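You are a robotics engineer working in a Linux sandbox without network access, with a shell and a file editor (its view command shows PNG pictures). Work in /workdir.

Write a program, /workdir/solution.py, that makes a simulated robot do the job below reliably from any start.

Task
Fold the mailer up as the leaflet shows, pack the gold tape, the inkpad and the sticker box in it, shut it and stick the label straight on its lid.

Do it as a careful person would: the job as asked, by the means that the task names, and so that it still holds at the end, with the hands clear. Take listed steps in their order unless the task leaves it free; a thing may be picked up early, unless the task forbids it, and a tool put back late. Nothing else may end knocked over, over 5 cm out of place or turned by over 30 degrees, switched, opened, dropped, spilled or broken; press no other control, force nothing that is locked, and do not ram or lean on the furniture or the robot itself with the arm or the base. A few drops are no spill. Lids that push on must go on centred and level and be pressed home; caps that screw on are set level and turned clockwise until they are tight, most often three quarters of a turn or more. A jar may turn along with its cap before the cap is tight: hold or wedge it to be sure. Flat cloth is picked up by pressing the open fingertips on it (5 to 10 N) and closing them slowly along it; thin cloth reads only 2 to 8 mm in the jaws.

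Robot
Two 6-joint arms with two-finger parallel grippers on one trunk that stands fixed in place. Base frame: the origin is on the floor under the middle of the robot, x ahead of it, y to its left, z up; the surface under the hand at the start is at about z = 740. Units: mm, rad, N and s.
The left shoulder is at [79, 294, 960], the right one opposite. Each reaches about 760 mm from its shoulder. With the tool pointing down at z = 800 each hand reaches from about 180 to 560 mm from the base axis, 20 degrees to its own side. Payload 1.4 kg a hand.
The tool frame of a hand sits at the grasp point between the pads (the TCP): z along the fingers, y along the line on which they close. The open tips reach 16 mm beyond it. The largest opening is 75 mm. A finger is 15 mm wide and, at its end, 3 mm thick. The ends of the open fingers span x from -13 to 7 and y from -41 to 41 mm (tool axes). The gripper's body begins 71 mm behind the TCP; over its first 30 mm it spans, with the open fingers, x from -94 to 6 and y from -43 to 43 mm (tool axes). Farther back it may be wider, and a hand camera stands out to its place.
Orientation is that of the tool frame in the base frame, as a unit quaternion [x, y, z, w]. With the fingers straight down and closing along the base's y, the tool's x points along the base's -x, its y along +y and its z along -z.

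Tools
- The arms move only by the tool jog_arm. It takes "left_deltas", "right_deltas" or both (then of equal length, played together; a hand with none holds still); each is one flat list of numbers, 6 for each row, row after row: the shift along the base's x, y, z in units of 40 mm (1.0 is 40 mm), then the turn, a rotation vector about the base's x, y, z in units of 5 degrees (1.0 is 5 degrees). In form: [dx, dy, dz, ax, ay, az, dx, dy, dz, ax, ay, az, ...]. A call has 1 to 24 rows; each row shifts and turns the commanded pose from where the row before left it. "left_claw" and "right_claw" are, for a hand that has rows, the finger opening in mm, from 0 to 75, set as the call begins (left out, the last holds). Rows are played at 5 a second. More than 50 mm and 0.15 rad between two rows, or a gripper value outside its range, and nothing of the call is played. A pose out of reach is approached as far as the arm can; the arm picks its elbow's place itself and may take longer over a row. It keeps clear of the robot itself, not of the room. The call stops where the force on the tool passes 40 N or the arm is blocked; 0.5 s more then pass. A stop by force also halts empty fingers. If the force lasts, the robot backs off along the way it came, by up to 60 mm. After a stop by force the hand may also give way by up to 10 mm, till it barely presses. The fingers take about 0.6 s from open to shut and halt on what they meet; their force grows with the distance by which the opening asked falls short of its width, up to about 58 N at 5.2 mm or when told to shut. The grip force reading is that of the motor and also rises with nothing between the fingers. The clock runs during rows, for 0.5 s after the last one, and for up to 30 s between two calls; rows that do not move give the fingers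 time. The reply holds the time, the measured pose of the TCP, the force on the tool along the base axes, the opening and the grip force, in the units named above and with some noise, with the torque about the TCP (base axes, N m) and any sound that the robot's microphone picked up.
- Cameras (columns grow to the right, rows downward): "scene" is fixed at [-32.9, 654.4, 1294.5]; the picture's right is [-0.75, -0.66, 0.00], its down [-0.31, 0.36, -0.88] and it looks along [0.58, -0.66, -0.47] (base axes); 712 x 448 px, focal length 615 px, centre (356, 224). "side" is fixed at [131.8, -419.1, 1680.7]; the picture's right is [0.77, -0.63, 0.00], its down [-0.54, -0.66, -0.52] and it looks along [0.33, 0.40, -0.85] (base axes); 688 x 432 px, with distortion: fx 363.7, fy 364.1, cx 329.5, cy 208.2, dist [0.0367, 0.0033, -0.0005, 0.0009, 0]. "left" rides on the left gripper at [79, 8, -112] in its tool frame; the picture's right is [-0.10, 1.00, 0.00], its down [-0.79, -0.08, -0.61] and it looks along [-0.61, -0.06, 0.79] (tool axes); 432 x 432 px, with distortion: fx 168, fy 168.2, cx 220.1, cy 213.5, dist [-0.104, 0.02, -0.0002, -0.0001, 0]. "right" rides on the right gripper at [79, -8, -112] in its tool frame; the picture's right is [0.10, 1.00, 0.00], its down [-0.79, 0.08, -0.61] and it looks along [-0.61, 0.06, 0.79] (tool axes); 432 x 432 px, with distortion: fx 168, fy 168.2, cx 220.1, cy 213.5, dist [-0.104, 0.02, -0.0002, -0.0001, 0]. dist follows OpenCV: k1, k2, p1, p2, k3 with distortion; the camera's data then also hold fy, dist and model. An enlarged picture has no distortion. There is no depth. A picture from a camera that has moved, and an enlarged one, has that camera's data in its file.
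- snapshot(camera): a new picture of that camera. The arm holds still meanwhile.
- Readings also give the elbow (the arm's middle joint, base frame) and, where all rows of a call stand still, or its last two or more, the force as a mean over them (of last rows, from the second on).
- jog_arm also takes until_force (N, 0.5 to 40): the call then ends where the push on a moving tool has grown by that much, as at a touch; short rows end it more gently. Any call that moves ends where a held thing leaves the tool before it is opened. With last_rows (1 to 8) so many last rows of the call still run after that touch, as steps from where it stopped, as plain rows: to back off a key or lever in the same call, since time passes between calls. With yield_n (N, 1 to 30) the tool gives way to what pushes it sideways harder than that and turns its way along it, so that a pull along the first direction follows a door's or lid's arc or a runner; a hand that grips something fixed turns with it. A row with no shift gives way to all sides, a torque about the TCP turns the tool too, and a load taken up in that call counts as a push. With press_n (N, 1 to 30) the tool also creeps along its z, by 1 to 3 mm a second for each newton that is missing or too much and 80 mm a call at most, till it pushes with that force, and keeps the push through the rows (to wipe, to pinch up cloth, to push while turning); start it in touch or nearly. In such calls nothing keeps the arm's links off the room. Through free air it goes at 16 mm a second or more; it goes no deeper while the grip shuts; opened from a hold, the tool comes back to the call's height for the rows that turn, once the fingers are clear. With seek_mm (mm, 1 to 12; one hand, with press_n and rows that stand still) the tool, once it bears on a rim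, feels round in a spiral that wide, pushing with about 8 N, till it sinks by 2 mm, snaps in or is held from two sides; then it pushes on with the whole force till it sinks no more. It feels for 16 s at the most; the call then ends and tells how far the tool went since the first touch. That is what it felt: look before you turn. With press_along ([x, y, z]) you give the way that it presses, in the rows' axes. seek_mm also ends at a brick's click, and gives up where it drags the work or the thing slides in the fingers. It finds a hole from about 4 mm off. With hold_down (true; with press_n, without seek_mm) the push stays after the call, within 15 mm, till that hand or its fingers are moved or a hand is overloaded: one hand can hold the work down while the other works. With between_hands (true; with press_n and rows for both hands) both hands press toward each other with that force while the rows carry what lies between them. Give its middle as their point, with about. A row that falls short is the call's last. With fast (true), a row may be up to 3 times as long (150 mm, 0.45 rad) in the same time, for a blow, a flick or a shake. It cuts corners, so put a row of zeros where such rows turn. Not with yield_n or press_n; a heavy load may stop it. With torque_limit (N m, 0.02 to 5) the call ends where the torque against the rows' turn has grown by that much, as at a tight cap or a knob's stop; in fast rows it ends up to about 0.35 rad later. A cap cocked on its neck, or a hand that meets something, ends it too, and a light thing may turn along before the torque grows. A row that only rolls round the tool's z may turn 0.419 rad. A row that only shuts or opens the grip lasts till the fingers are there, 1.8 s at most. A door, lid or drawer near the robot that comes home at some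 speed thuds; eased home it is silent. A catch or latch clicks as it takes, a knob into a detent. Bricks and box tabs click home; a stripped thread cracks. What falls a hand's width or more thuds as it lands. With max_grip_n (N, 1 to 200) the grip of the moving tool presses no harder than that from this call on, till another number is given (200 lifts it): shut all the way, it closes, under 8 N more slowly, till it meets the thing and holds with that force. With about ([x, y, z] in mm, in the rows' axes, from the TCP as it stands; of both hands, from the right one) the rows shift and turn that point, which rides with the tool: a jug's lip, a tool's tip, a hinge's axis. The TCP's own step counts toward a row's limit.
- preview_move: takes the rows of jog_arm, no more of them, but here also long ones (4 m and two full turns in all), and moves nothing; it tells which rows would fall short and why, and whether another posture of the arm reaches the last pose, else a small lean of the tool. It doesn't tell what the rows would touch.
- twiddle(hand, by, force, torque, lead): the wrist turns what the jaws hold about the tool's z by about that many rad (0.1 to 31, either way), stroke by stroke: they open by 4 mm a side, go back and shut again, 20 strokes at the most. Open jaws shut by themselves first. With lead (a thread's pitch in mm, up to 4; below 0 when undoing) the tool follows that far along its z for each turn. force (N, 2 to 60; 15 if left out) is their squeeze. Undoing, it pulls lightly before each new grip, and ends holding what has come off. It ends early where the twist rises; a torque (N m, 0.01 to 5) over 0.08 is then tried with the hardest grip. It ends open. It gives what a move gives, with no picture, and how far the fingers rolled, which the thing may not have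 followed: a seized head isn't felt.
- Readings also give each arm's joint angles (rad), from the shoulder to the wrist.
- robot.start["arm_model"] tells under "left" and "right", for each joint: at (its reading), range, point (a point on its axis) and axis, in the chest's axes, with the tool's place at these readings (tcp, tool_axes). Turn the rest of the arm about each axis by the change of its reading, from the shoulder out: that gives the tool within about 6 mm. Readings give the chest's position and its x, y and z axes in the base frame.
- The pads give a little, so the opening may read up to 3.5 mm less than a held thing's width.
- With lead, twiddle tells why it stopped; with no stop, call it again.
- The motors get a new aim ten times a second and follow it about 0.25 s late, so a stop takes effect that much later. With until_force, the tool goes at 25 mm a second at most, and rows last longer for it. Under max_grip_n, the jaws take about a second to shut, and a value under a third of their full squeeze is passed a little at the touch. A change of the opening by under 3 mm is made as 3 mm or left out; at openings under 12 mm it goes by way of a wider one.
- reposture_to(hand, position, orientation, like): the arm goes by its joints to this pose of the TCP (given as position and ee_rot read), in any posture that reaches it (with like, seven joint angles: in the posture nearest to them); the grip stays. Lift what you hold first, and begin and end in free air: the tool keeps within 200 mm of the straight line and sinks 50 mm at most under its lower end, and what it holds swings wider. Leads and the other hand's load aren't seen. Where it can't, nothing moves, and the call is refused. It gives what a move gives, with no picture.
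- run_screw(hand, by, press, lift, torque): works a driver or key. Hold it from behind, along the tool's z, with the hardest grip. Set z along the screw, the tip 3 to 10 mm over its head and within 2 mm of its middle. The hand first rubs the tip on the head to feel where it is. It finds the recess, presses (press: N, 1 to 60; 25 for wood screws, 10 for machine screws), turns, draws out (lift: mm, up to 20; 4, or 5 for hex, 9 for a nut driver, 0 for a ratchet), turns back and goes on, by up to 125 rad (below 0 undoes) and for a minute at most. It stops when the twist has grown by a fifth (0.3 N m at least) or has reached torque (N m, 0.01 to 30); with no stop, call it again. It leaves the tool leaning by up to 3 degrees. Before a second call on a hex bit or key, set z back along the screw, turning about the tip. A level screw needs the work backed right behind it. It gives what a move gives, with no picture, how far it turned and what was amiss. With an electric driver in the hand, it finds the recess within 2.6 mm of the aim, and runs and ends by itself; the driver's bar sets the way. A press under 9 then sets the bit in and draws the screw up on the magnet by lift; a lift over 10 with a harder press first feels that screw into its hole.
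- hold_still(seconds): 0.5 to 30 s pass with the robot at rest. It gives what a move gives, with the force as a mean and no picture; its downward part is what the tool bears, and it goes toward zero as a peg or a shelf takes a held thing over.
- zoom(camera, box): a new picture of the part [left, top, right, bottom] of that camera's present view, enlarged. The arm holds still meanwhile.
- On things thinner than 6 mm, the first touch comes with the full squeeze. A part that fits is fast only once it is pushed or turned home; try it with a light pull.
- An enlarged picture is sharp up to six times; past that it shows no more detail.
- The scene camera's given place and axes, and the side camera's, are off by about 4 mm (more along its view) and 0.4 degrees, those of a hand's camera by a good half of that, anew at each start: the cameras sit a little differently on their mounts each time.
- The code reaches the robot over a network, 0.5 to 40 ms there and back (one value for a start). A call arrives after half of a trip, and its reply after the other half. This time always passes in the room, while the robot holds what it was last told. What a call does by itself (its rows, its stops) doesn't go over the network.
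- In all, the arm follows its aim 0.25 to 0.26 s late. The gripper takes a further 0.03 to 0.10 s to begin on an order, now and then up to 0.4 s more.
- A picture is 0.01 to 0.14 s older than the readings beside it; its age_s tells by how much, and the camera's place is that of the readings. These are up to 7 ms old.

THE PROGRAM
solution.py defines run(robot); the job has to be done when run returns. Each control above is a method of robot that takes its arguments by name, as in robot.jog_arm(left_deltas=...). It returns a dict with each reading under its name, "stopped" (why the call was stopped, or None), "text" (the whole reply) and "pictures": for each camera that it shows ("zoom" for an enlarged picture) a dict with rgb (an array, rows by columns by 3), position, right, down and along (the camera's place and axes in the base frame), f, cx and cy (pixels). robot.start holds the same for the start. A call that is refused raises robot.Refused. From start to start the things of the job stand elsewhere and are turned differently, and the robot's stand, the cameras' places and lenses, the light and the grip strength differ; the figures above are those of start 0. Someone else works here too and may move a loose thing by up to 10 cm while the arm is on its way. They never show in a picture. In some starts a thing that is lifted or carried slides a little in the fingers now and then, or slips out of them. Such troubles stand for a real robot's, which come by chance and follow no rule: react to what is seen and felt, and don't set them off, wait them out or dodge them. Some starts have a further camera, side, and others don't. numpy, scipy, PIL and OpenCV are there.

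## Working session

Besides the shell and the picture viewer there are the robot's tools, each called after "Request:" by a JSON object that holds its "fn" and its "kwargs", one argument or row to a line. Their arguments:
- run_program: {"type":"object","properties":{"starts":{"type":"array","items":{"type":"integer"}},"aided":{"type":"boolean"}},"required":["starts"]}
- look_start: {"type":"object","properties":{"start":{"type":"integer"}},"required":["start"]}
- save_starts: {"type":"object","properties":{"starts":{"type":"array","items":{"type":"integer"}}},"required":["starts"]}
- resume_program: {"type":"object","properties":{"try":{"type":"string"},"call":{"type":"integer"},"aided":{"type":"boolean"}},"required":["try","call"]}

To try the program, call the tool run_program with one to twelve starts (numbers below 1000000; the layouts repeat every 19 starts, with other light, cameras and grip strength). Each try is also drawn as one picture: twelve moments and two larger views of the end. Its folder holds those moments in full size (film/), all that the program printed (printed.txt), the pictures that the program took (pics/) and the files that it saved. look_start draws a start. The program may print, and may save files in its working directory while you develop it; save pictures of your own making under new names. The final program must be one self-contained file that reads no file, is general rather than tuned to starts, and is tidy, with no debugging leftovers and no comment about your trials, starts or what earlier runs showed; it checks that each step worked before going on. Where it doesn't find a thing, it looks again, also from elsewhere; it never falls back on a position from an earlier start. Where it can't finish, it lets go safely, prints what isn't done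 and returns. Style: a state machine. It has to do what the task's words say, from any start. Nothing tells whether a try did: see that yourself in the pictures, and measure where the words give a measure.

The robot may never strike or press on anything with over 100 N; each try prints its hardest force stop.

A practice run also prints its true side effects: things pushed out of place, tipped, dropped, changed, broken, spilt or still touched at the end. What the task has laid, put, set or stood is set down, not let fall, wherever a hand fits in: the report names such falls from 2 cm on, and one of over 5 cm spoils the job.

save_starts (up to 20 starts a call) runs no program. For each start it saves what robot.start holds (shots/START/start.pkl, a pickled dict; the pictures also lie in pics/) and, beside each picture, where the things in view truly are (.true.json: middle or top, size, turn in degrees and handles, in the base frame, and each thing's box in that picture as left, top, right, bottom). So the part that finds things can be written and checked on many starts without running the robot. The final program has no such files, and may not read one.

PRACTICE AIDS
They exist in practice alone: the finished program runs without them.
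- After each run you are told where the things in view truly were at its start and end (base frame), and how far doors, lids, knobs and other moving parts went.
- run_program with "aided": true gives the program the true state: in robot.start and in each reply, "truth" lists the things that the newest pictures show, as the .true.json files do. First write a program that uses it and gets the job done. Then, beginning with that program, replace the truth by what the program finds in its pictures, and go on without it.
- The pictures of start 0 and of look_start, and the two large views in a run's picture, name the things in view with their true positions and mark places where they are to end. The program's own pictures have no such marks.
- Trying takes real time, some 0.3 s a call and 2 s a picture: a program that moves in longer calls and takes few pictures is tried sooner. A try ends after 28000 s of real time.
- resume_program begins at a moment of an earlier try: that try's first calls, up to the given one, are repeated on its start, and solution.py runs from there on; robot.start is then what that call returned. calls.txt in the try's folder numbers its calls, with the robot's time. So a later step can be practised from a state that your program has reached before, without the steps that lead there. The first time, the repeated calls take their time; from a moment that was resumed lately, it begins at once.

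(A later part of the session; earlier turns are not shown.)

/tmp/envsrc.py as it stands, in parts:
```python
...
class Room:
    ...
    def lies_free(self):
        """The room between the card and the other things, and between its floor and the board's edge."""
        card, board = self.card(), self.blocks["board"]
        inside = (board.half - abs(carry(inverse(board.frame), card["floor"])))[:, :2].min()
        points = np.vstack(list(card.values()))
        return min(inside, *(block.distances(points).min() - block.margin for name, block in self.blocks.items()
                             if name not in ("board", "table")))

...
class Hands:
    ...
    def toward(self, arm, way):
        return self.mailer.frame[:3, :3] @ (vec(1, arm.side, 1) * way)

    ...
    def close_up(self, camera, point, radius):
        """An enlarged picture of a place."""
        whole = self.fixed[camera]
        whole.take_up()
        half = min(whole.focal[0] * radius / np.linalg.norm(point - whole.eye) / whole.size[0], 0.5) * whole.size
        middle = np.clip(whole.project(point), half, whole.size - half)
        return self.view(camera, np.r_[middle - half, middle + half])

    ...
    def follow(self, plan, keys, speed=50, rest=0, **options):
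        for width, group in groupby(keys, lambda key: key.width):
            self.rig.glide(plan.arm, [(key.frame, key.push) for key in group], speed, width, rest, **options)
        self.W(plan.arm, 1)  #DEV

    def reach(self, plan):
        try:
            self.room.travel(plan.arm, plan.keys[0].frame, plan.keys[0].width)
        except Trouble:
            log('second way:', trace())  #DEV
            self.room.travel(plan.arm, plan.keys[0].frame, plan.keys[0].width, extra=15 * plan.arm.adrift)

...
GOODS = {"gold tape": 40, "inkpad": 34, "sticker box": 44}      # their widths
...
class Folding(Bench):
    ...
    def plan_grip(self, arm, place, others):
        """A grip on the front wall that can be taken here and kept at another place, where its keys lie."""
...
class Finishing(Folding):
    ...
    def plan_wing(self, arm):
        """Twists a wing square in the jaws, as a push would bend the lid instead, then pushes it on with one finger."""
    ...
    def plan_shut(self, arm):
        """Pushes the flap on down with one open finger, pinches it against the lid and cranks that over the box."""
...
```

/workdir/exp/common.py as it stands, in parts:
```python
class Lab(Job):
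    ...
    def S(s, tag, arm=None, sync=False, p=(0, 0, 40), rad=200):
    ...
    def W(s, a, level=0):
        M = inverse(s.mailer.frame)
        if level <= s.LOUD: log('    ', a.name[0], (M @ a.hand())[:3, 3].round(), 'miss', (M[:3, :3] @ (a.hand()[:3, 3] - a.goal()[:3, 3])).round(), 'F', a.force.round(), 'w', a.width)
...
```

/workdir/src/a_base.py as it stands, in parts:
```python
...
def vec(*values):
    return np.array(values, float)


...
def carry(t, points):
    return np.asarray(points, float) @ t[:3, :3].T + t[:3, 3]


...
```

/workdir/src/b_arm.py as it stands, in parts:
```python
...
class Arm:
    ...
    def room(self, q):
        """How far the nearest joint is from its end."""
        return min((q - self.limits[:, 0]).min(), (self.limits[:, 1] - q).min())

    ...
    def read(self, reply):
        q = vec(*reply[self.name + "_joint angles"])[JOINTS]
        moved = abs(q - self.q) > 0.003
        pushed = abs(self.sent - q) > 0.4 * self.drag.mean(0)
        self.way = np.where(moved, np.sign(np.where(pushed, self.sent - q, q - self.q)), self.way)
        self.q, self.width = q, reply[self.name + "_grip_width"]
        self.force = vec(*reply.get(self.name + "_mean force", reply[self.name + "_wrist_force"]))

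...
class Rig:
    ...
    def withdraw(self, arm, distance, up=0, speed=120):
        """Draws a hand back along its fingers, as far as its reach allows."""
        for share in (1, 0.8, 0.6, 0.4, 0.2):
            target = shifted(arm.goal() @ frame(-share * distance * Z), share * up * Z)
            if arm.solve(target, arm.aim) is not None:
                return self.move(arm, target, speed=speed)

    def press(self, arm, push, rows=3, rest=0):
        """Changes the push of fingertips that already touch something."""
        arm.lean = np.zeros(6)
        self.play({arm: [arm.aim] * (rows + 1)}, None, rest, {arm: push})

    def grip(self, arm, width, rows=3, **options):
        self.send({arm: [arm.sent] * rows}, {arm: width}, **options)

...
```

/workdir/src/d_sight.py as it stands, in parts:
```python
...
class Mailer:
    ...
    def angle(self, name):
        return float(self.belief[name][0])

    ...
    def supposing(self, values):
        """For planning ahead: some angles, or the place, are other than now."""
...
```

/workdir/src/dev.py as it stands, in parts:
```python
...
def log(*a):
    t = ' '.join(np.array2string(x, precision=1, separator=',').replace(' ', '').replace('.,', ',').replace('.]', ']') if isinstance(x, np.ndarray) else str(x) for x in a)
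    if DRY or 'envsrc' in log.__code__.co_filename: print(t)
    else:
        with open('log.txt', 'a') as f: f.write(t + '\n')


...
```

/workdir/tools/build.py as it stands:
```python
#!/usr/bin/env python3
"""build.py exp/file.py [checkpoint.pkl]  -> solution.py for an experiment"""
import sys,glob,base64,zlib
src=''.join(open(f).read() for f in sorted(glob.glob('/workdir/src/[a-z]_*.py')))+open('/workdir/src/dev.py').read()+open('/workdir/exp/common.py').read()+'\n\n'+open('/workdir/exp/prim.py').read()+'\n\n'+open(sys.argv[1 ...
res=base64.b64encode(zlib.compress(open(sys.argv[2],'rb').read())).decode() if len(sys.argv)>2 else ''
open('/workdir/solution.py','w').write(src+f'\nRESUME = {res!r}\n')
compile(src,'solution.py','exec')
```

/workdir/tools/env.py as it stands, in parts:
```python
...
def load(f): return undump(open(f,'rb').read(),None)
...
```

```bash
cd /workdir; cp -r src bak/src_099; ls runs/099_start82 | tr '\n' ' ' | cut -c1-900; cat > exp/e2.py <<'EOF'
def experiment(s, rig, L, R):
    arm, other = L, R
    def shot(tag):
        for c in ('scene', 'side')[:1 + ('side' in s.fixed)]: s.close_up(c, carry(s.mailer.frame, [30, 0, 140]), 110)
        s.S(tag, arm); s.W(arm, 0); s.W(other, 0)
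    plan = s.plan_shut(arm)
    log(plan.option, plan.merit, s.mailer.angle('lid'), s.mailer.angle('flap'), s.belief['place'])
    s.reach(plan); shot('over')
    s.follow(plan, [plan.keys[1], plan.keys[1]._replace(push=s.toward(arm, (0.5, 0, -4)))], 30, 1); shot('on')
    s.rig.press(other, np.zeros(3), rows=2); shot('eased')
    s.rig.grip(other, 28); shot('opened')
    s.rig.withdraw(other, 50); shot('handed')
    s.follow(plan, plan.keys[2:4], 30, 1); shot('108')
    s.follow(plan, plan.keys[4:5], 30, 1); shot('118')
EOF
tools/build.py exp/e2.py runs/099_start82/ck_lid.pkl; cat tools/at.py tools/mont.py | head -50
```

```text
calls.txt ck_arrange.pkl ck_back_wall.pkl ck_fetch_goods.pkl ck_first_good.pkl ck_flap.pkl ck_front_wall.pkl ck_left_ears.pkl ck_left_tab.pkl ck_left_wall.pkl ck_left_wing.pkl ck_left_wing1.pkl ck_left_wing2.pkl ck_lid.pkl ck_place_box.pkl ck_place_box1.pkl ck_place_box2.pkl ck_place_box3.pkl ck_place_box4.pkl ck_raise_walls.pkl ck_right_ears.pkl ck_right_tab.pkl ck_right_wall.pkl ck_right_wing.pkl ck_right_wing1.pkl ck_second_good.pkl ck_survey.pkl ck_third_good.pkl ck_turn_box.pkl f22g.pkl f22i.pkl f22s.pkl f24l.pkl f367g.pkl f367i.pkl f367s.pkl f383g.pkl f398g.pkl f401i.pkl f415i.pkl f418s.pkl f431s.pkl film.png log.txt printed.txt solution.py v100.pkl v104.pkl v110.pkl v129.pkl v130.pkl v148.pkl v166.pkl v167.pkl v214.pkl v229.pkl v242.pkl v255.pkl v269.pkl v270.pkl v318.pkl v32.pkl v326.pkl v339.pkl v352.pkl v392.pkl v410.pkl v426.pkl v44.pkl v444.pkl v478.pkl v492.pkl v525.pkl v560
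#!/usr/bin/env python3
"""at.py cols width run call... [run call...]: montage of the pictures taken at some calls"""
import sys,glob,subprocess,re
out=[]
for a in sys.argv[3:]:
    if not a.isdigit():
        d='/workdir/runs/'+a; pics=[p for p in sorted(glob.glob(d+'/pics/*.png'),key=lambda p:int(p.split('/')[-1].split('_')[0])) if '/000_' not in p]
        calls=[int(l.split()[0].strip(':')) for l in open(d+'/calls.txt') if re.search('snapshot|zoom',l)]
    else: out.append(pics[calls.index(int(a))])
subprocess.run(['/workdir/tools/mont.py','/tmp/m.png',*sys.argv[1:3],*out])
#!/usr/bin/env python3
import sys
from PIL import Image, ImageDraw
def mont(files,out,cols=2,w=None,label=True):
    ims=[Image.open(f).convert('RGB') for f in files]
    if w: ims=[i.resize((w,int(i.height*w/i.width)),Image.LANCZOS) for i in ims]
    W=max(i.width for i in ims);H=max(i.height for i in ims)
    rows=(len(ims)+cols-1)//cols
    M=Image.new('RGB',(W*cols,H*rows))
    for k,i in enumerate(ims):
        if label:
            d=ImageDraw.Draw(i); t='/'.join(files[k].split('/')[-3:]); d.rectangle([0,0,6*len(t),11],fill=(0,0,0)); d.text((0,0),t,fill=(255,255,0))
        M.paste(i,((k%cols)*W,(k//cols)*H))
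    M.save(out)
if __name__=='__main__':
    out,cols,w=sys.argv[1],int(sys.argv[2]),int(sys.argv[3])
    mont(sys.argv[4:],out,cols,w or None)
```

Request:
{"fn": "resume_program", "kwargs": {
  "try": "099_start82",
  "call": 571,
  "aided": true
}}

```text
start 82: the program ran to its end; ended at 1081 s after 28 calls; force stops 0; side effects: swap box flap is still touched; picture: runs/100_start82/film.png
truly, at the start (base frame, mm): mailer middle [429.0, 58.0, 753.0], turned -90.0 degrees; gold tape middle [530.0, 298.0, 760.0], turned 48.0 degrees; mailer inside top [433.0, 58.0, 755.0], turned -90.0 degrees; inkpad middle [439.0, 300.0, 760.0], turned -68.0 degrees; sticker box middle [507.0, 403.0, 760.0], turned -3.0 degrees; label middle [531.0, -233.0, 827.0], turned -90.0 degrees; mailer right front ear middle [353.0, -52.0, 753.0], turned to -0.0 degrees (shut 90.0, open 0.0); mailer front wall middle [352.0, 58.0, 753.0], turned to 0.0 degrees (shut 90.0, open 0.0); mailer right outer wall middle [428.0, -59.0, 753.0], turned to 0.0 degrees (shut 90.0, open 0.0); mailer right wall top middle [428.0, -88.0, 753.0], turned to -0.0 degrees (shut 90.0, open 0.0); mailer left front ear middle [354.0, 168.0, 753.0], turned to -0.0 degrees (shut 90.0, open 0.0); mailer right inner wall middle [428.0, -116.0, 753.0], turned to -0.0 degrees (shut 90.0, open 0.0); mailer left inner wall middle [430.0, 231.0, 753.0], turned to -0.0 degrees (shut 90.0, open 0.0); mailer left wall top middle [430.0, 203.0, 753.0], turned to -0.0 degrees (shut 90.0, open 0.0); mailer left outer wall middle [430.0, 174.0, 753.0], turned to 0.0 degrees (shut 90.0, open 0.0); mailer right back ear middle [504.0, -53.0, 753.0], turned to 0.0 degrees (shut 90.0, open 0.0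)
truly, at the end (base frame, mm): mailer middle [455.0, 16.0, 753.0], turned -90.0 degrees; gold tape middle [452.0, -30.0, 763.0], turned -25.0 degrees; mailer inside top [459.0, 16.0, 755.0], turned -90.0 degrees; inkpad middle [453.0, 14.0, 763.0], turned 178.0 degrees; sticker box middle [451.0, 63.0, 763.0], turned -91.0 degrees; label middle [531.0, -233.0, 827.0], turned -90.0 degrees; mailer tuck flap middle [471.0, 16.0, 906.0], turned to 75.0 degrees (shut 90.0, open 0.0); mailer right lid wing middle [482.0, -62.0, 852.0], turned to 93.5 degrees (shut 90.0, open 0.0); mailer lid middle [500.0, 16.0, 854.0], turned to 7.7 degrees (shut 90.0, open 0.0); mailer left lid wing middle [481.0, 95.0, 852.0], turned to 90.5 degrees (shut 90.0, open 0.0); mailer right wall top middle [456.0, -72.0, 804.0], turned to 94.1 degrees (shut 90.0, open 0.0); mailer left wall top middle [455.0, 104.0, 804.0], turned to 91.5 degrees (shut 90.0, open 0.0); mailer right inner wall middle [456.0, -68.0, 779.0], turned to 85.1 degrees (shut 90.0, open 0.0); mailer right outer wall middle [456.0, -75.0, 779.0], turned to 89.5 degrees (shut 90.0, open 0.0); mailer right front ear middle [427.0, -72.0, 777.0], turned to 89.4 degrees (shut 90.0, open 0.0); mailer right back ear middle [485.0, -72.0, 778.0], turned to 89.4 degrees (shut 90.0, open 0.0)
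truly, parts that move: mailer right front ear turns from 90 (shut) to 0 (open) degrees: -0 at the start, -18 to 146 on the way, 89.4 at the end; mailer front wall turns from 90 (shut) to 0 (open) degrees: 0 at the start, 0 to 142.6 on the way, 90.9 at the end; mailer right outer wall turns from 90 (shut) to 0 (open) degrees: 0 at the start, -0.3 to 90.5 on the way, 89.5 at the end; mailer right wall top turns from 90 (shut) to 0 (open) degrees: -0 at the start, -0 to 99.9 on the way, 94.1 at the end; mailer left front ear turns from 90 (shut) to 0 (open) degrees: -0 at the start, -18 to 151 on the way, 89.4 at the end; mailer right inner wall turns from 90 (shut) to 0 (open) degrees: -0 at the start, -0 to 109.5 on the way, 85.1 at the end; mailer left inner wall turns from 90 (shut) to 0 (open) degrees: -0 at the start, -0 to 109.9 on the way, 87.7 at the end; mailer left wall top turns from 90 (shut) to 0 (open) degrees: -0 at the start, -0 to 99.1 on the way, 91.5 at the end
```

```bash
cd /workdir; cut -c1-160 runs/100_start82/log.txt; ls runs/100_start82/pics/*.png | tr '\n' ' ' | sed 's#runs/100_start82/pics/##g'
```

```text
[25,35,66] 5.1960067511451244 -0.24566575316537076 77.06992680858188 [454.5,21.4,0.5]
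#575 over  [455,18,756,1,3]
     l [55,24,181] miss [3,-1,3] F [-3,2,-1] w 35.7
     r [34,-39,156] miss [2,-2,2] F [-0,-1,6] w 2.1
#579 on  [455,18,756,0,3]
     l [50,27,159] miss [-3,2,-4] F [5,-1,6] w 35.7
     r [34,-39,155] miss [2,-2,1] F [-1,0,5] w 2.1
#583 eased  [455,18,756,0,3]
     l [50,27,160] miss [-3,2,-2] F [5,0,6] w 35.7
     r [35,-39,158] miss [3,-3,4] F [-2,-2,2] w 2.1
#587 opened lid=3 flap=72 [455,17,755,0,2]
     l [50,27,162] miss [-3,2,-1] F [4,0,6] w 35.7
     r [35,-40,158] miss [3,-3,4] F [-1,-1,1] w 28.1
#591 handed flap=62 [455,16,753,0,0]
     l [50,26,160] miss [-3,1,-3] F [3,0,6] w 35.7
     r [-5,-70,160] miss [-1,-1,-2] F [1,1,-2] w 28.1
#595 108 flap=69 [455,16,753,0,0]
     l [49,28,159] miss [-2,3,8] F [3,-0,10] w 35.7
     r [-5,-70,161] miss [-1,-1,-1] F [1,2,-2] w 28.1
#599 118 lid=8 flap=75 [455,16,753,0,0]
     l [38,27,156] miss [-6,2,14] F [2,1,11] w 25.8
     r [-6,-71,160] miss [-1,-1,-2] F [1,2,-2] w 28.1
622_left.png 624_zoom.png 625_zoom.png 626_left.png 629_zoom.png 630_zoom.png 631_left.png 633_zoom.png 634_zoom.png 635_left.png 637_zoom.png 638_zoom.png 639_left.png 641_zoom.png 642_zoom.png 643_left.png 645_zoom.png 646_zoom.png 647_left.png 649_zoom.png 650_zoom.png 651_left.png 
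```

```bash
cd /workdir/runs/100_start82/pics; /workdir/tools/mont.py /tmp/m.png 3 480 624_zoom.png 629_zoom.png 641_zoom.png 625_zoom.png 630_zoom.png 642_zoom.png 631_left.png 643_left.png 651_left.png; cat /workdir/tools/env.py
```

```text
import glob,sys
_src=''.join(open(f).read() for f in sorted(glob.glob('/workdir/src/[a-z]_*.py')))+open('/workdir/src/dev.py').read()+open('/workdir/exp/common.py').read()
open('/tmp/envsrc.py','w').write(_src)
exec(compile(_src,'/tmp/envsrc.py','exec'),globals())
def load(f): return undump(open(f,'rb').read(),None)
def lastrun(): return sorted(glob.glob('/workdir/runs/*/'))[-1]
def tile(ims,cols,out='/tmp/m.png'):
    H=max(i.shape[0] for i in ims);W=max(i.shape[1] for i in ims);M=np.zeros((H*((len(ims)+cols-1)//cols),W*cols,3),'u1')
    for k,i in enumerate(ims):M[k//cols*H:k//cols*H+i.shape[0],k%cols*W:k%cols*W+i.shape[1]]=i
    cv2.imwrite(out,M)
def start_of(n):
    st=pickle.load(open(f'/workdir/shots/{n}/start.pkl','rb'));T={}
    for f in glob.glob(f'/workdir/shots/{n}/pics/*.true.json'):
        d=json.load(open(f))
        for t in (d if isinstance(d,list) else d['things']): T[t['name']]=t
    return st,T
fr = lambda t: frame(t['centre'], turn(Z * (t['yaw'] + 90) * DEG))
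```

View /tmp/m.png

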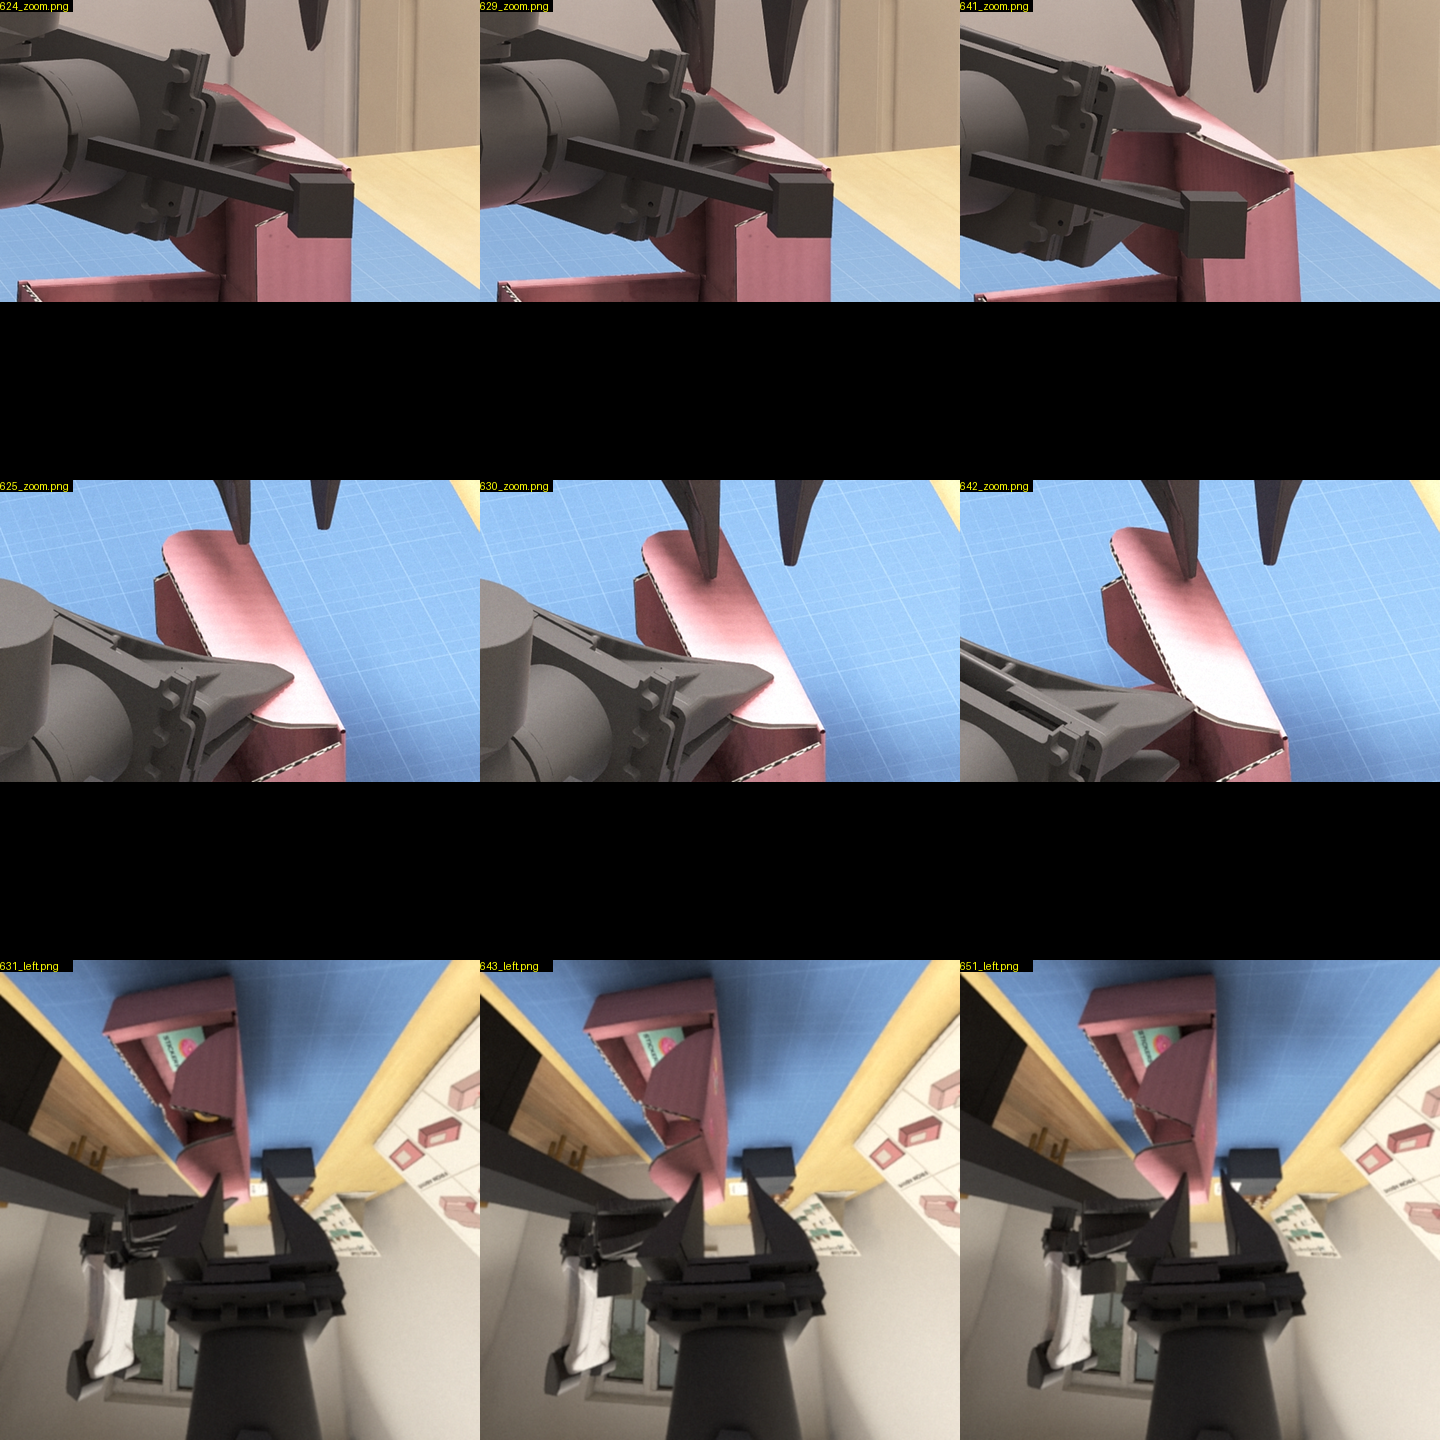

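```bash
cd /workdir; cat > /tmp/a.py <<'EOF'
exec(open('/workdir/tools/env.py').read())
import time
log=lambda *a:0
for run,arm in (('099_start88','left'),('099_start84','left')):
    s=load(f'/workdir/runs/{run}/ck_left_wing.pkl')[0]; a=getattr(s,arm); o=s.rig.other(a)
    for g in GOODS: s.room.blocks.pop(g,None)
    print(run,s.belief['place'].round(), 'free', round(s.room.lies_free()))
    for yaw in (-12,0,12):
        for y in (-10,20,50,80,110,140):
            row=[]
            for x in (355,380,405,430,455,480):
                with s.mailer.supposing({'place':vec(x,y,yaw)}):
                    try:
                        w=s.plan_wing(a); t='%3.0f'%w.merit
                        g=s.plan_grip(o,vec(x,y,yaw),w.shapes); t+='/%3.0f %2.0f,%2.0f'%(g.merit,*g.option)
                    except Trouble: t+='/---      ' if len(t)==3 else ''; t=t if len(t)==13 and '---' in t else '   -         '
                    row.append(t+('x' if s.room.lies_free()<8 else ' ')); t=''
            print('%3d %4d'%(yaw,y),'|'.join(row))
    break
EOF
time python /tmp/a.py
```

```text
099_start88 [403.  16.  40.] free 39
-12  -10  14/  6 50,40 | 14/  6 50,40 |  5/ -2 66,30 |   -          |   -          |   -         x
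-12   20  14/  6 50,40 |  6/  6 50,40 |  1/  3 50,40 |   -          |   -          |   -         x
-12   50   5/  6 50,40 |  3/  6 50,40 | -7/  5 50,40 |   -          |   -          |   -         x
-12   80   3/  6 50,40 | -4/  6 50,40 |   -          |   -          |   -          |   -         x
-12  110  -5/  6 50,40 |   -          |   -          |   -          |   -          |   -         x
-12  140    -          |   -          |   -          |   -          |   -          |   -         x
  0  -10  14/  5 50,40 | 14/ -6 66,25 | 14/ -7 66,25 | 14/ -7 66,25 | 14/ -7 66,25 | 14/ -7 66,25x
  0   20  13/  5 50,40 | 14/ -4 42,40 | 14/ -7 66,25 | 14/ -7 66,25 | 14/---       | 13/---      x
  0   50  12/  4 50,40 | 14/  1 58,35 | 14/---       | 14/ -6 50,35 | 14/ -6 50,35 |  4/ -6 50,35 
  0   80  12/  3 50,40 | 14/  3 50,40 | 14/  3 50,40 | 12/  3 50,40 |  4/  3 50,40 | -5/  2 50,40 
  0  110  11/  3 42,45 | 13/  3 42,45 |  8/  3 42,45 |  5/  3 50,40 | -2/  3 42,45 |   -          
  0  140   5/  3 42,45 |  4/  4 42,45 |  4/  3 50,40 | -2/  3 50,40 |   -          |   -          
 12  -10  10/ -6 66,25 | 14/---       | 14/---       | 14/---       | 14/---       | 14/---      x
 12   20  10/---       | 14/---       | 14/---       | 14/---       | 14/---       | 14/---      x
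 12   50  10/---       | 14/---       | 14/---       | 14/---       | 14/---       | 14/---      x
 12   80  10/ -1 58,40 | 14/ -1 50,40 | 14/ -1 50,40 | 14/ -1 50,40 | 14/ -1 50,40 | 14/ -1 50,40x
 12  110  10/  1 50,45 | 14/  1 50,45 | 14/  1 50,45 | 14/  1 50,45 | 14/  1 50,45 | 14/  1 50,45x
 12  140  10/  1 50,45 | 14/  1 50,45 | 14/  1 50,45 | 14/  1 50,45 | 14/  1 50,45 | 14/  1 50,45x
real	2m35.330s
user	2m35.302s
sys	0m0.084s
```

```bash
cd /workdir; sed -n '/^class Mailer/,/^class Figure/p' src/d_sight.py; sed -n '/^class Belief/,$p' src/a_base.py
```

```text
class Mailer:
    """Where the mailer is and how far each crease is bent, kept up to date from pictures."""

    def __init__(self, belief, board):
        self.belief, self.board, self.locked = belief, board, set()
        belief.reset("place", np.zeros(3), 100)
        belief.reset("level", np.zeros(3), 0.05)
        for name in HINGES:
            self.expect(name, 0, 0.05)

    def expect(self, name, angle, spread):
        self.belief.reset(name, angle, spread)

    def lock(self, name, angle):
        self.expect(name, angle, 0.3)
        self.locked.add(name)

    def angle(self, name):
        return float(self.belief[name][0])

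    def angles(self):
        return {name: self.angle(name) for name in HINGES}

    @contextmanager
    def supposing(self, values):
        """For planning ahead: some angles, or the place, are other than now."""
        mean = self.belief.mean.copy()
        for name, value in values.items():
            self.belief[name][:] = value
        try:
            yield
        finally:
            self.belief.mean = mean

    @property
    def frame(self):
        (x, y, spin), (z, roll, pitch) = self.belief["place"], self.belief["level"]
        return frame([x, y, self.board + z], turn(Z * spin * DEG) @ turn(vec(roll, pitch, 0) * DEG))

    def frames(self):
        return panel_frames(self.frame, self.angles())

    def edges(self, view, frames):
        """Outline points that this view should show against something other than card."""
        owners, points, outward, tangents = [], [], [], []
        for k, (name, (rim, normals, cut)) in enumerate(RIMS.items()):
            t = frames[name]
            sight = unit(carry(inverse(t), view.eye) - rim)
            along = cross(Z, normals)
            across = unit(cross(along, sight))
            across *= np.sign((across * normals).sum(1))[:, None]
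            local = rim + CARD / 2 * np.where(cut[:, None], np.sign(sight[:, 2:]) * Z, across)
            keep = abs(sight[:, 2]) > 0.15
            owners.append(np.full(keep.sum(), k))
            points.append(carry(t, local[keep]))
            outward.append(across[keep] @ t[:3, :3].T)
            tangents.append(along[keep] @ t[:3, :3].T)
        owners, points, outward, tangents = map(np.concatenate, (owners, points, outward, tangents))
        distance = np.linalg.norm(points - view.eye, axis=1)
        pixel = (distance / view.focal[0])[:, None]
        good = view.shows(view.project(points), 5) & ~view.hidden(points)
        for inset in (0, 2):
            good &= card_depth(frames, view.eye, unit(points - inset * pixel * outward - view.eye), owners) > distance - 3
        clear = np.ones(len(points), bool)
        for reach in (1.5, 4):
            clear &= np.isinf(card_depth(frames, view.eye, unit(points + reach * pixel * outward - view.eye), owners))
        good &= clear
        return owners[good], points[good], outward[good], tangents[good]

    def slopes(self, view, frames, owners, points, normals):
        """Change of each point's pixel along its normal with each number of the belief."""
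        gradient = view.gradient(points, normals)
        slopes = -np.c_[gradient, cross(points - view.eye, gradient)] @ view.sway()
        blocks, base = self.belief.blocks, frames[None]
        moment = cross(points - base[:3, 3], gradient) * DEG
        slopes[:, blocks["place"]] = np.c_[gradient[:, :2], moment[:, 2]]
        slopes[:, blocks["level"]] = np.c_[gradient[:, 2], moment @ base[:3, :2]]
        for k, name in enumerate(PANELS):
            mine = owners == k
            while name and mine.any():
                panel, t = PANELS[name], frames[name]
                swing = cross(t[:3, :3] @ panel.axis, points[mine] - carry(t, panel.pivot))
                slopes[mine, blocks[name].start] = (swing * gradient[mine]).sum(1) * DEG
                name = panel.parent
        return slopes

    def search(self, views, rounds=6, count=60):
        """Roughly finds the place and angles, of those in doubt, at which the card best covers the pink in some views."""
        belief, random = self.belief, np.random.default_rng(0)
        numbers = np.concatenate([np.r_[belief.blocks[name]] for name in ["place"] + HINGES])
        fine = vec(2.5, 2.5, 1.5, *[4] * len(HINGES))
        spread = np.sqrt(np.diag(belief.cov))[numbers]
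        numbers, fine, spread = (values[spread > fine] for values in (numbers, fine, spread))
        if not len(numbers):
            return
        votes = [np.select([is_pink(view.rgb, glare=False), is_pink(view.rgb), view.rgb.max(2) > 75], [1, 0.4, -1]) for view in views]
        votes = [cv2.resize(vote, None, fx=1 / 3, fy=1 / 3, interpolation=cv2.INTER_AREA) for vote in votes]
        prior = belief.mean[numbers]

        def merit(guess):
            belief.mean[numbers] = guess
            frames = self.frames()
            points = np.vstack([carry(frames[name], LOOPS[name]) for name in HINGES])
            total = -(((guess - prior) / spread) ** 2).sum() / 2
            for view, vote in zip(views, votes):
                cover = np.zeros(vote.shape, np.uint8)
                for loop in np.split(((view.project(points) - 1) / 3 * 8).astype(np.int32), LOOP_ENDS):
                    cv2.fillPoly(cover, [loop], 1, shift=3)
                total += vote[cover > 0].sum() / 8
            return total

        guesses = prior + spread * random.standard_normal((2 * count, len(prior)))
        for _ in range(rounds):
            best = guesses[np.argsort([-merit(guess) for guess in guesses])[:count // 6]]
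            guesses = best.mean(0) + (best.std(0) + fine / 4) * random.standard_normal((count, len(prior)))
            guesses[:2] = best[0], best.mean(0)
        belief.mean[numbers] = best[:4].mean(0)
        belief.cov[numbers] = belief.cov[:, numbers] = 0
        belief.cov[numbers, numbers] = fine ** 2

    def misses(self, view, pink, shrink):
        """Where a view shows the card's outline: slopes, offsets and scatter of the points found, and the count sought."""
        frames = self.frames()
        owners, points, outward, tangents = self.edges(view, frames)
        if len(points) < 8:
            return np.zeros((0, len(self.belief.mean))), np.zeros(0), np.zeros(0), [0]
        pixels = view.project(points)
        normals = unit((view.project(points + tangents) - pixels)[:, ::-1] * [1, -1])
        normals *= np.sign(((view.project(points + outward) - pixels) * normals).sum(1))[:, None]
        slopes = self.slopes(view, frames, owners, points, normals)
        doubt = np.sqrt(((slopes @ self.belief.cov) * slopes).sum(1))
        reach = np.clip(2.5 * doubt, 0, 36) * shrink + 3
        offsets, found = find_edges(view, pink, pixels, normals, reach)
        view.marks = pixels, offsets, found  #DEV
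        return slopes[found], offsets[found], np.maximum(0.7, (reach - 3) / 5)[found], [len(points)]

    def match(self, views):
        """Fits the model to the card's outline in some views. Gives the share of the outline that then agrees."""
        belief = self.belief
        prior, stiffness = belief.mean.copy(), np.linalg.inv(belief.cov)
        pinks = [is_pink(cv2.GaussianBlur(view.rgb, (0, 0), 0.6), True).astype(np.float32) for view in views]
        for shrink in (1, 0.8, 0.6, 0.4, 0.25, 0.12, 0, 0):
            a, b, scale, sought = map(np.concatenate, zip(*[self.misses(*pair, shrink) for pair in zip(views, pinks)]))
            step = np.zeros(len(prior))
            for _ in range(6):
                weights = 1 / (scale ** 2 + (b - a @ step) ** 2) / 4
                curvature = stiffness + a.T @ (a * weights[:, None])
                step = np.linalg.solve(curvature, a.T @ (weights * b) + stiffness @ (prior - belief.mean))
            belief.mean = belief.mean + step
            for view in views:
                view.update()
        belief.cov = np.linalg.inv(curvature)
        belief.cov = (belief.cov + belief.cov.T) / 2
        return (abs(b - a @ step) < 1.5).sum() / (sought.sum() + 10)

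    def track(self, views, slid):
        """Follows the mailer from where it was thought to be, searching wider while the fit is poor."""
        belief, fits = self.belief, []
        mean, cov = belief.mean, belief.cov
        for wider, enough in ((0, 0.7), (1, 0.7), (2.5, 0.35), (5.5, 0)):
            belief.mean, belief.cov = mean.copy(), cov.copy()
            belief.loosen("place", vec(1, 1, 0.5) * (slid + 12 * wider))
            belief.reset("level", np.zeros(3), vec(0.5, 0.4, 0.4) * (0.1 if self.angle("back") < 20 else 1))
            for name in set(HINGES) - self.locked:
                belief.loosen(name, 3 + 8 * (wider % 5) if self.angle(name) > 8 else min(slid / 4, 0.8))
            for view in views:
                view.update()
            self.search(views)
            fits.append((self.match(views) - 0.03 * min(wider, 3), belief.mean, belief.cov))
            if max(fit[0] for fit in fits) > enough:
                break
        share, belief.mean, belief.cov = max(fits, key=lambda fit: fit[0])
        return share

    def gauge(self, views, hinge, low, high):
        """The angle, of a range, at which a panel's cut edge lies on a grey line that runs beside pink. Also how well."""
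        pinks = [np.clip(np.log(cv2.GaussianBlur(view.rgb, (0, 0), 0.8) + 8) @ vec(1, -1, 0), 0.1, 0.5).astype(np.float32)
                 for view in views]
        rim, normals, cut = RIMS[hinge]
        angles, merits = np.arange(low, high + 1, 2.0), []
        for angle in angles:
            frames = panel_frames(self.frame, {**self.angles(), hinge: angle})
            points, outward = carry(frames[hinge], rim[cut]), normals[cut] @ frames[hinge][:3, :3].T
            marks = []
            for view, pink in zip(views, pinks):
                sight, pixels = unit(points - view.eye), view.project(points)
                seen = ((sight * outward).sum(1) < -0.3) & view.shows(pixels) & ~view.hidden(points)
                seen &= card_depth(frames, view.eye, sight, HINGES.index(hinge)) > np.linalg.norm(points - view.eye, axis=1) - 3
                across = unit(cross(cross(frames[hinge][:3, 2], outward), sight))
                line = view.sample(view.project(points[:, None] + across[:, None] * vec(-3.5, -0.7, 0, 0.7, 3.5)[:, None]), pink)
                marks += list((0.3 * line[:, [0, 4]].min(1) + 0.7 * line[:, [0, 4]].max(1) - line[:, 1:4].mean(1))[seen])
            merits.append(sum(marks) / (len(marks) + 6))
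        merits = np.convolve(merits, [0.25, 0.5, 0.25], "same")
        self.merits = merits  #DEV
        return angles[np.argmax(merits)], merits.max()


def find_edges(view, pink, pixels, normals, reach):
    """For each pixel, how far along its normal the pink ends, and whether it does within reach."""
    steps = np.arange(-reach.max() - 3, reach.max() + 3.01, 0.5)
    line = pixels[:, None] + normals[:, None] * steps[:, None]
    sums = np.cumsum(view.sample(line, pink), 1)
    drop = 2 * sums[:, 6:-6] - sums[:, :-12] - sums[:, 12:]
    steps = steps[6:-6] + 0.25
    drop[(abs(steps) > reach[:, None]) | ~view.shows(line[:, 6:-6])] = 0
    best = np.argmax(drop - 1.5 * abs(steps) / reach[:, None], 1)
    found = drop[np.arange(len(best)), best] > 4
    fine = np.arange(-2.5, 2.51, 0.25)
    colours = view.sample(pixels[:, None] + normals[:, None] * (steps[best][:, None] + fine)[..., None])
    change = unit(colours[:, -1] - colours[:, 0])
    darker = colours[:, 0, 0] - colours[:, -1, 0] > 0.25 * colours[:, 0, 0]
    change[darker] = -X
    rate = np.maximum((np.diff(colours, axis=1) * change[:, None]).sum(2), 0) ** 2
    return steps[best] + rate @ (fine[1:] - 0.125) / (rate.sum(1) + 1e-6), found


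def tints(rgb):
    """Masks of the colours that the things on the table have."""
    r, g, b = np.moveaxis(np.log(rgb + 8), -1, 0)
    red, blue, bright = r - g, b - g, rgb.max(-1) > 45
    return {"pink": is_pink(rgb) & (blue < 0.3), "blue": (red < -0.1) & (blue > 0.17) & (blue > -0.7 * red) & bright,
            "wood": (blue < -0.17) & (blue > -0.52) & (red > 0) & bright, "gold": (blue < -0.52) & (red < -0.5 * blue) & bright,
            "mint": (red < -0.045) & (blue < -0.5 * red) & bright, "purple": (red > 0.1) & (blue > 0.33),
            "white": (np.hypot(red, blue) < 0.13) & (rgb[..., 1] > 135), "black": rgb.max(-1) < 80}


def oblong(length, width):
    return vec((1, 1), (-1, 1), (-1, -1), (1, -1)) * [length / 2, width / 2]


def level_grid(centre, cells, pitch):
    steps = pitch * np.arange(-cells, cells + 1)
    return centre + steps[:, None, None] * Y + steps[:, None] * X


class Figure:
class Belief:
    """One Gaussian estimate of all that the pictures calibrate, kept in named blocks."""

    def __init__(self):
        self.mean, self.cov, self.blocks = np.zeros(0), np.zeros((0, 0)), {}

    def __getitem__(self, name):
        return self.mean[self.blocks[name]]

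    def reset(self, name, mean, spread):
        mean = np.atleast_1d(np.array(mean, float))
        if name not in self.blocks:
            self.blocks[name] = slice(len(self.mean), len(self.mean) + len(mean))
            self.mean = np.pad(self.mean, (0, len(mean)))
            self.cov = np.pad(self.cov, (0, len(mean)))
        block = self.blocks[name]
        self.mean[block] = mean
        self.cov[block, :] = self.cov[:, block] = 0
        self.loosen(name, spread)

    def loosen(self, name, spread):
        block = self.blocks[name]
        self.cov[block, block] += np.diag(np.ones(block.stop - block.start) * np.square(spread))

    def learn(self, slopes, misses, noise):
        """Takes in measurements that differ from the estimate by misses."""
        shared = self.cov @ slopes.T
        gain = shared @ np.linalg.inv(slopes @ shared + np.eye(len(misses)) * np.square(noise))
        self.mean = self.mean + gain @ misses
        self.cov = self.cov - (gain @ shared.T + shared @ gain.T) / 2

    def spread(self, name):
        return np.sqrt(np.diag(self.cov)[self.blocks[name]])
```

```bash
cd /workdir; grep -h "gauge .* wing" runs/09[4-9]*/log.txt | awk '{printf "%s%s/%s(%s) ", substr($3,1,1), $5+0, $8, $6}' | fold -w 200; echo; grep -h " held " runs/09[4-9]*/log.txt | grep -o "[LR]W=[0-9]*" | tr '\n' ' ' | fold -w 200; echo; grep -h "^plan \|^no plan" runs/09[6-9]*/log.txt | awk '{ if ($1=="no") print "NO",$3,$4; else print $2,$3,$(NF-2),$(NF-1)}' | sed 's/-[0-9]* //' | sort | uniq -c | sort -rn | head -30
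```

```text
w0.15/(true) w0.12/(true) w0.16/(true) w0.1/(true) w0.15/(true) w0.13/(true) w0/(true) w0/(true) w0.12/(true) w0.13/(true) w0.14/(true) w0.12/(true) w0.13/(true) w0.14/(true) l86/85.4(0.15) r88/86.7(0
.15) l90/91.0(0.14) r92/92.1(0.17) l88/90.2(0.16) r86/84.8(0.14) l86/87.1(0.18) r90/89.7(0.13) l88/85.5(0.15) r90/90.6(0.15) l82/82.7(0.16) r90/87.8(0.13) l88/89.4(0.16) r92/91.5(0.12) l86/86.1(0.18) 
r76/89.2(0.13) r88/89.2(0.10) l88/88.8(0.16) r88/86.6(0.13) l80/80.9(0.17) r88/87.9(0.19) l86/83.8(0.12) r88/87.9(0.16) l90/89.4(0.14) r92/92.3(0.15) l78/92.5(0.14) l90/92.5(0.20) r90/89.4(0.18) l90/9
0.6(0.16) r76/90.1(0.12) r86/90.1(0.11) l88/90.5(0.13) r90/88.8(0.16) l86/89.9(0.09) r84/86.6(0.18) l76/87.4(0.12) l76/87.4(0.11) l90/90.5(0.12) r92/93.5(0.15) l12/90.4(0.00) r94/93.5(0.15) l88/89.6(0
.16) r88/90.0(0.13) l84/82.8(0.18) r90/89.9(0.17) l90/89.2(0.14) r88/88.2(0.15) 
LW=152 RW=148 LW=149 RW=147 LW=148 RW=150 LW=151 RW=152 LW=148 RW=146 LW=145 RW=147 LW=154 RW=155 LW=152 RW=144 LW=147 RW=151 LW=145 RW=153 LW=140 RW=148 LW=151 RW=154 LW=146 RW=151 LW=150 RW=147 LW=1
37 RW=149 LW=151 RW=156 LW=156 RW=151 LW=153 RW=152 LW=153 RW=150 LW=152 RW=146 LW=148 LW=152 RW=158 LW=151 RW=152 LW=140 RW=152 LW=151 RW=149 
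     60 NO plan_shove r
     19 NO plan_shove l
     18 NO plan_pick l
     15 NO plan_grip r
     13 plan_drag l sticker box
      8 plan_hold r other arm
      8 NO plan_twist r
      8 NO plan_shut l
      5 plan_grip r other arm
      5 NO plan_hold r
      4 NO plan_drag l
      3 plan_shove l trunk
      3 plan_hold r label
      3 plan_drag l gold tape
      2 plan_sweep r label
      2 plan_sweep r feeder
      2 plan_shove r trunk
      2 plan_shove r joints
      2 plan_pick l joints
      2 plan_hold r feeder
      2 plan_hold r card
      2 plan_hold r aim
      2 NO stand_by r
      1 stand_by r joints
      1 plan_sweep r trunk
      1 plan_stick r card
      1 plan_shove r label
      1 plan_shove l joints
      1 plan_shove l feeder
      1 plan_latch r joints
```

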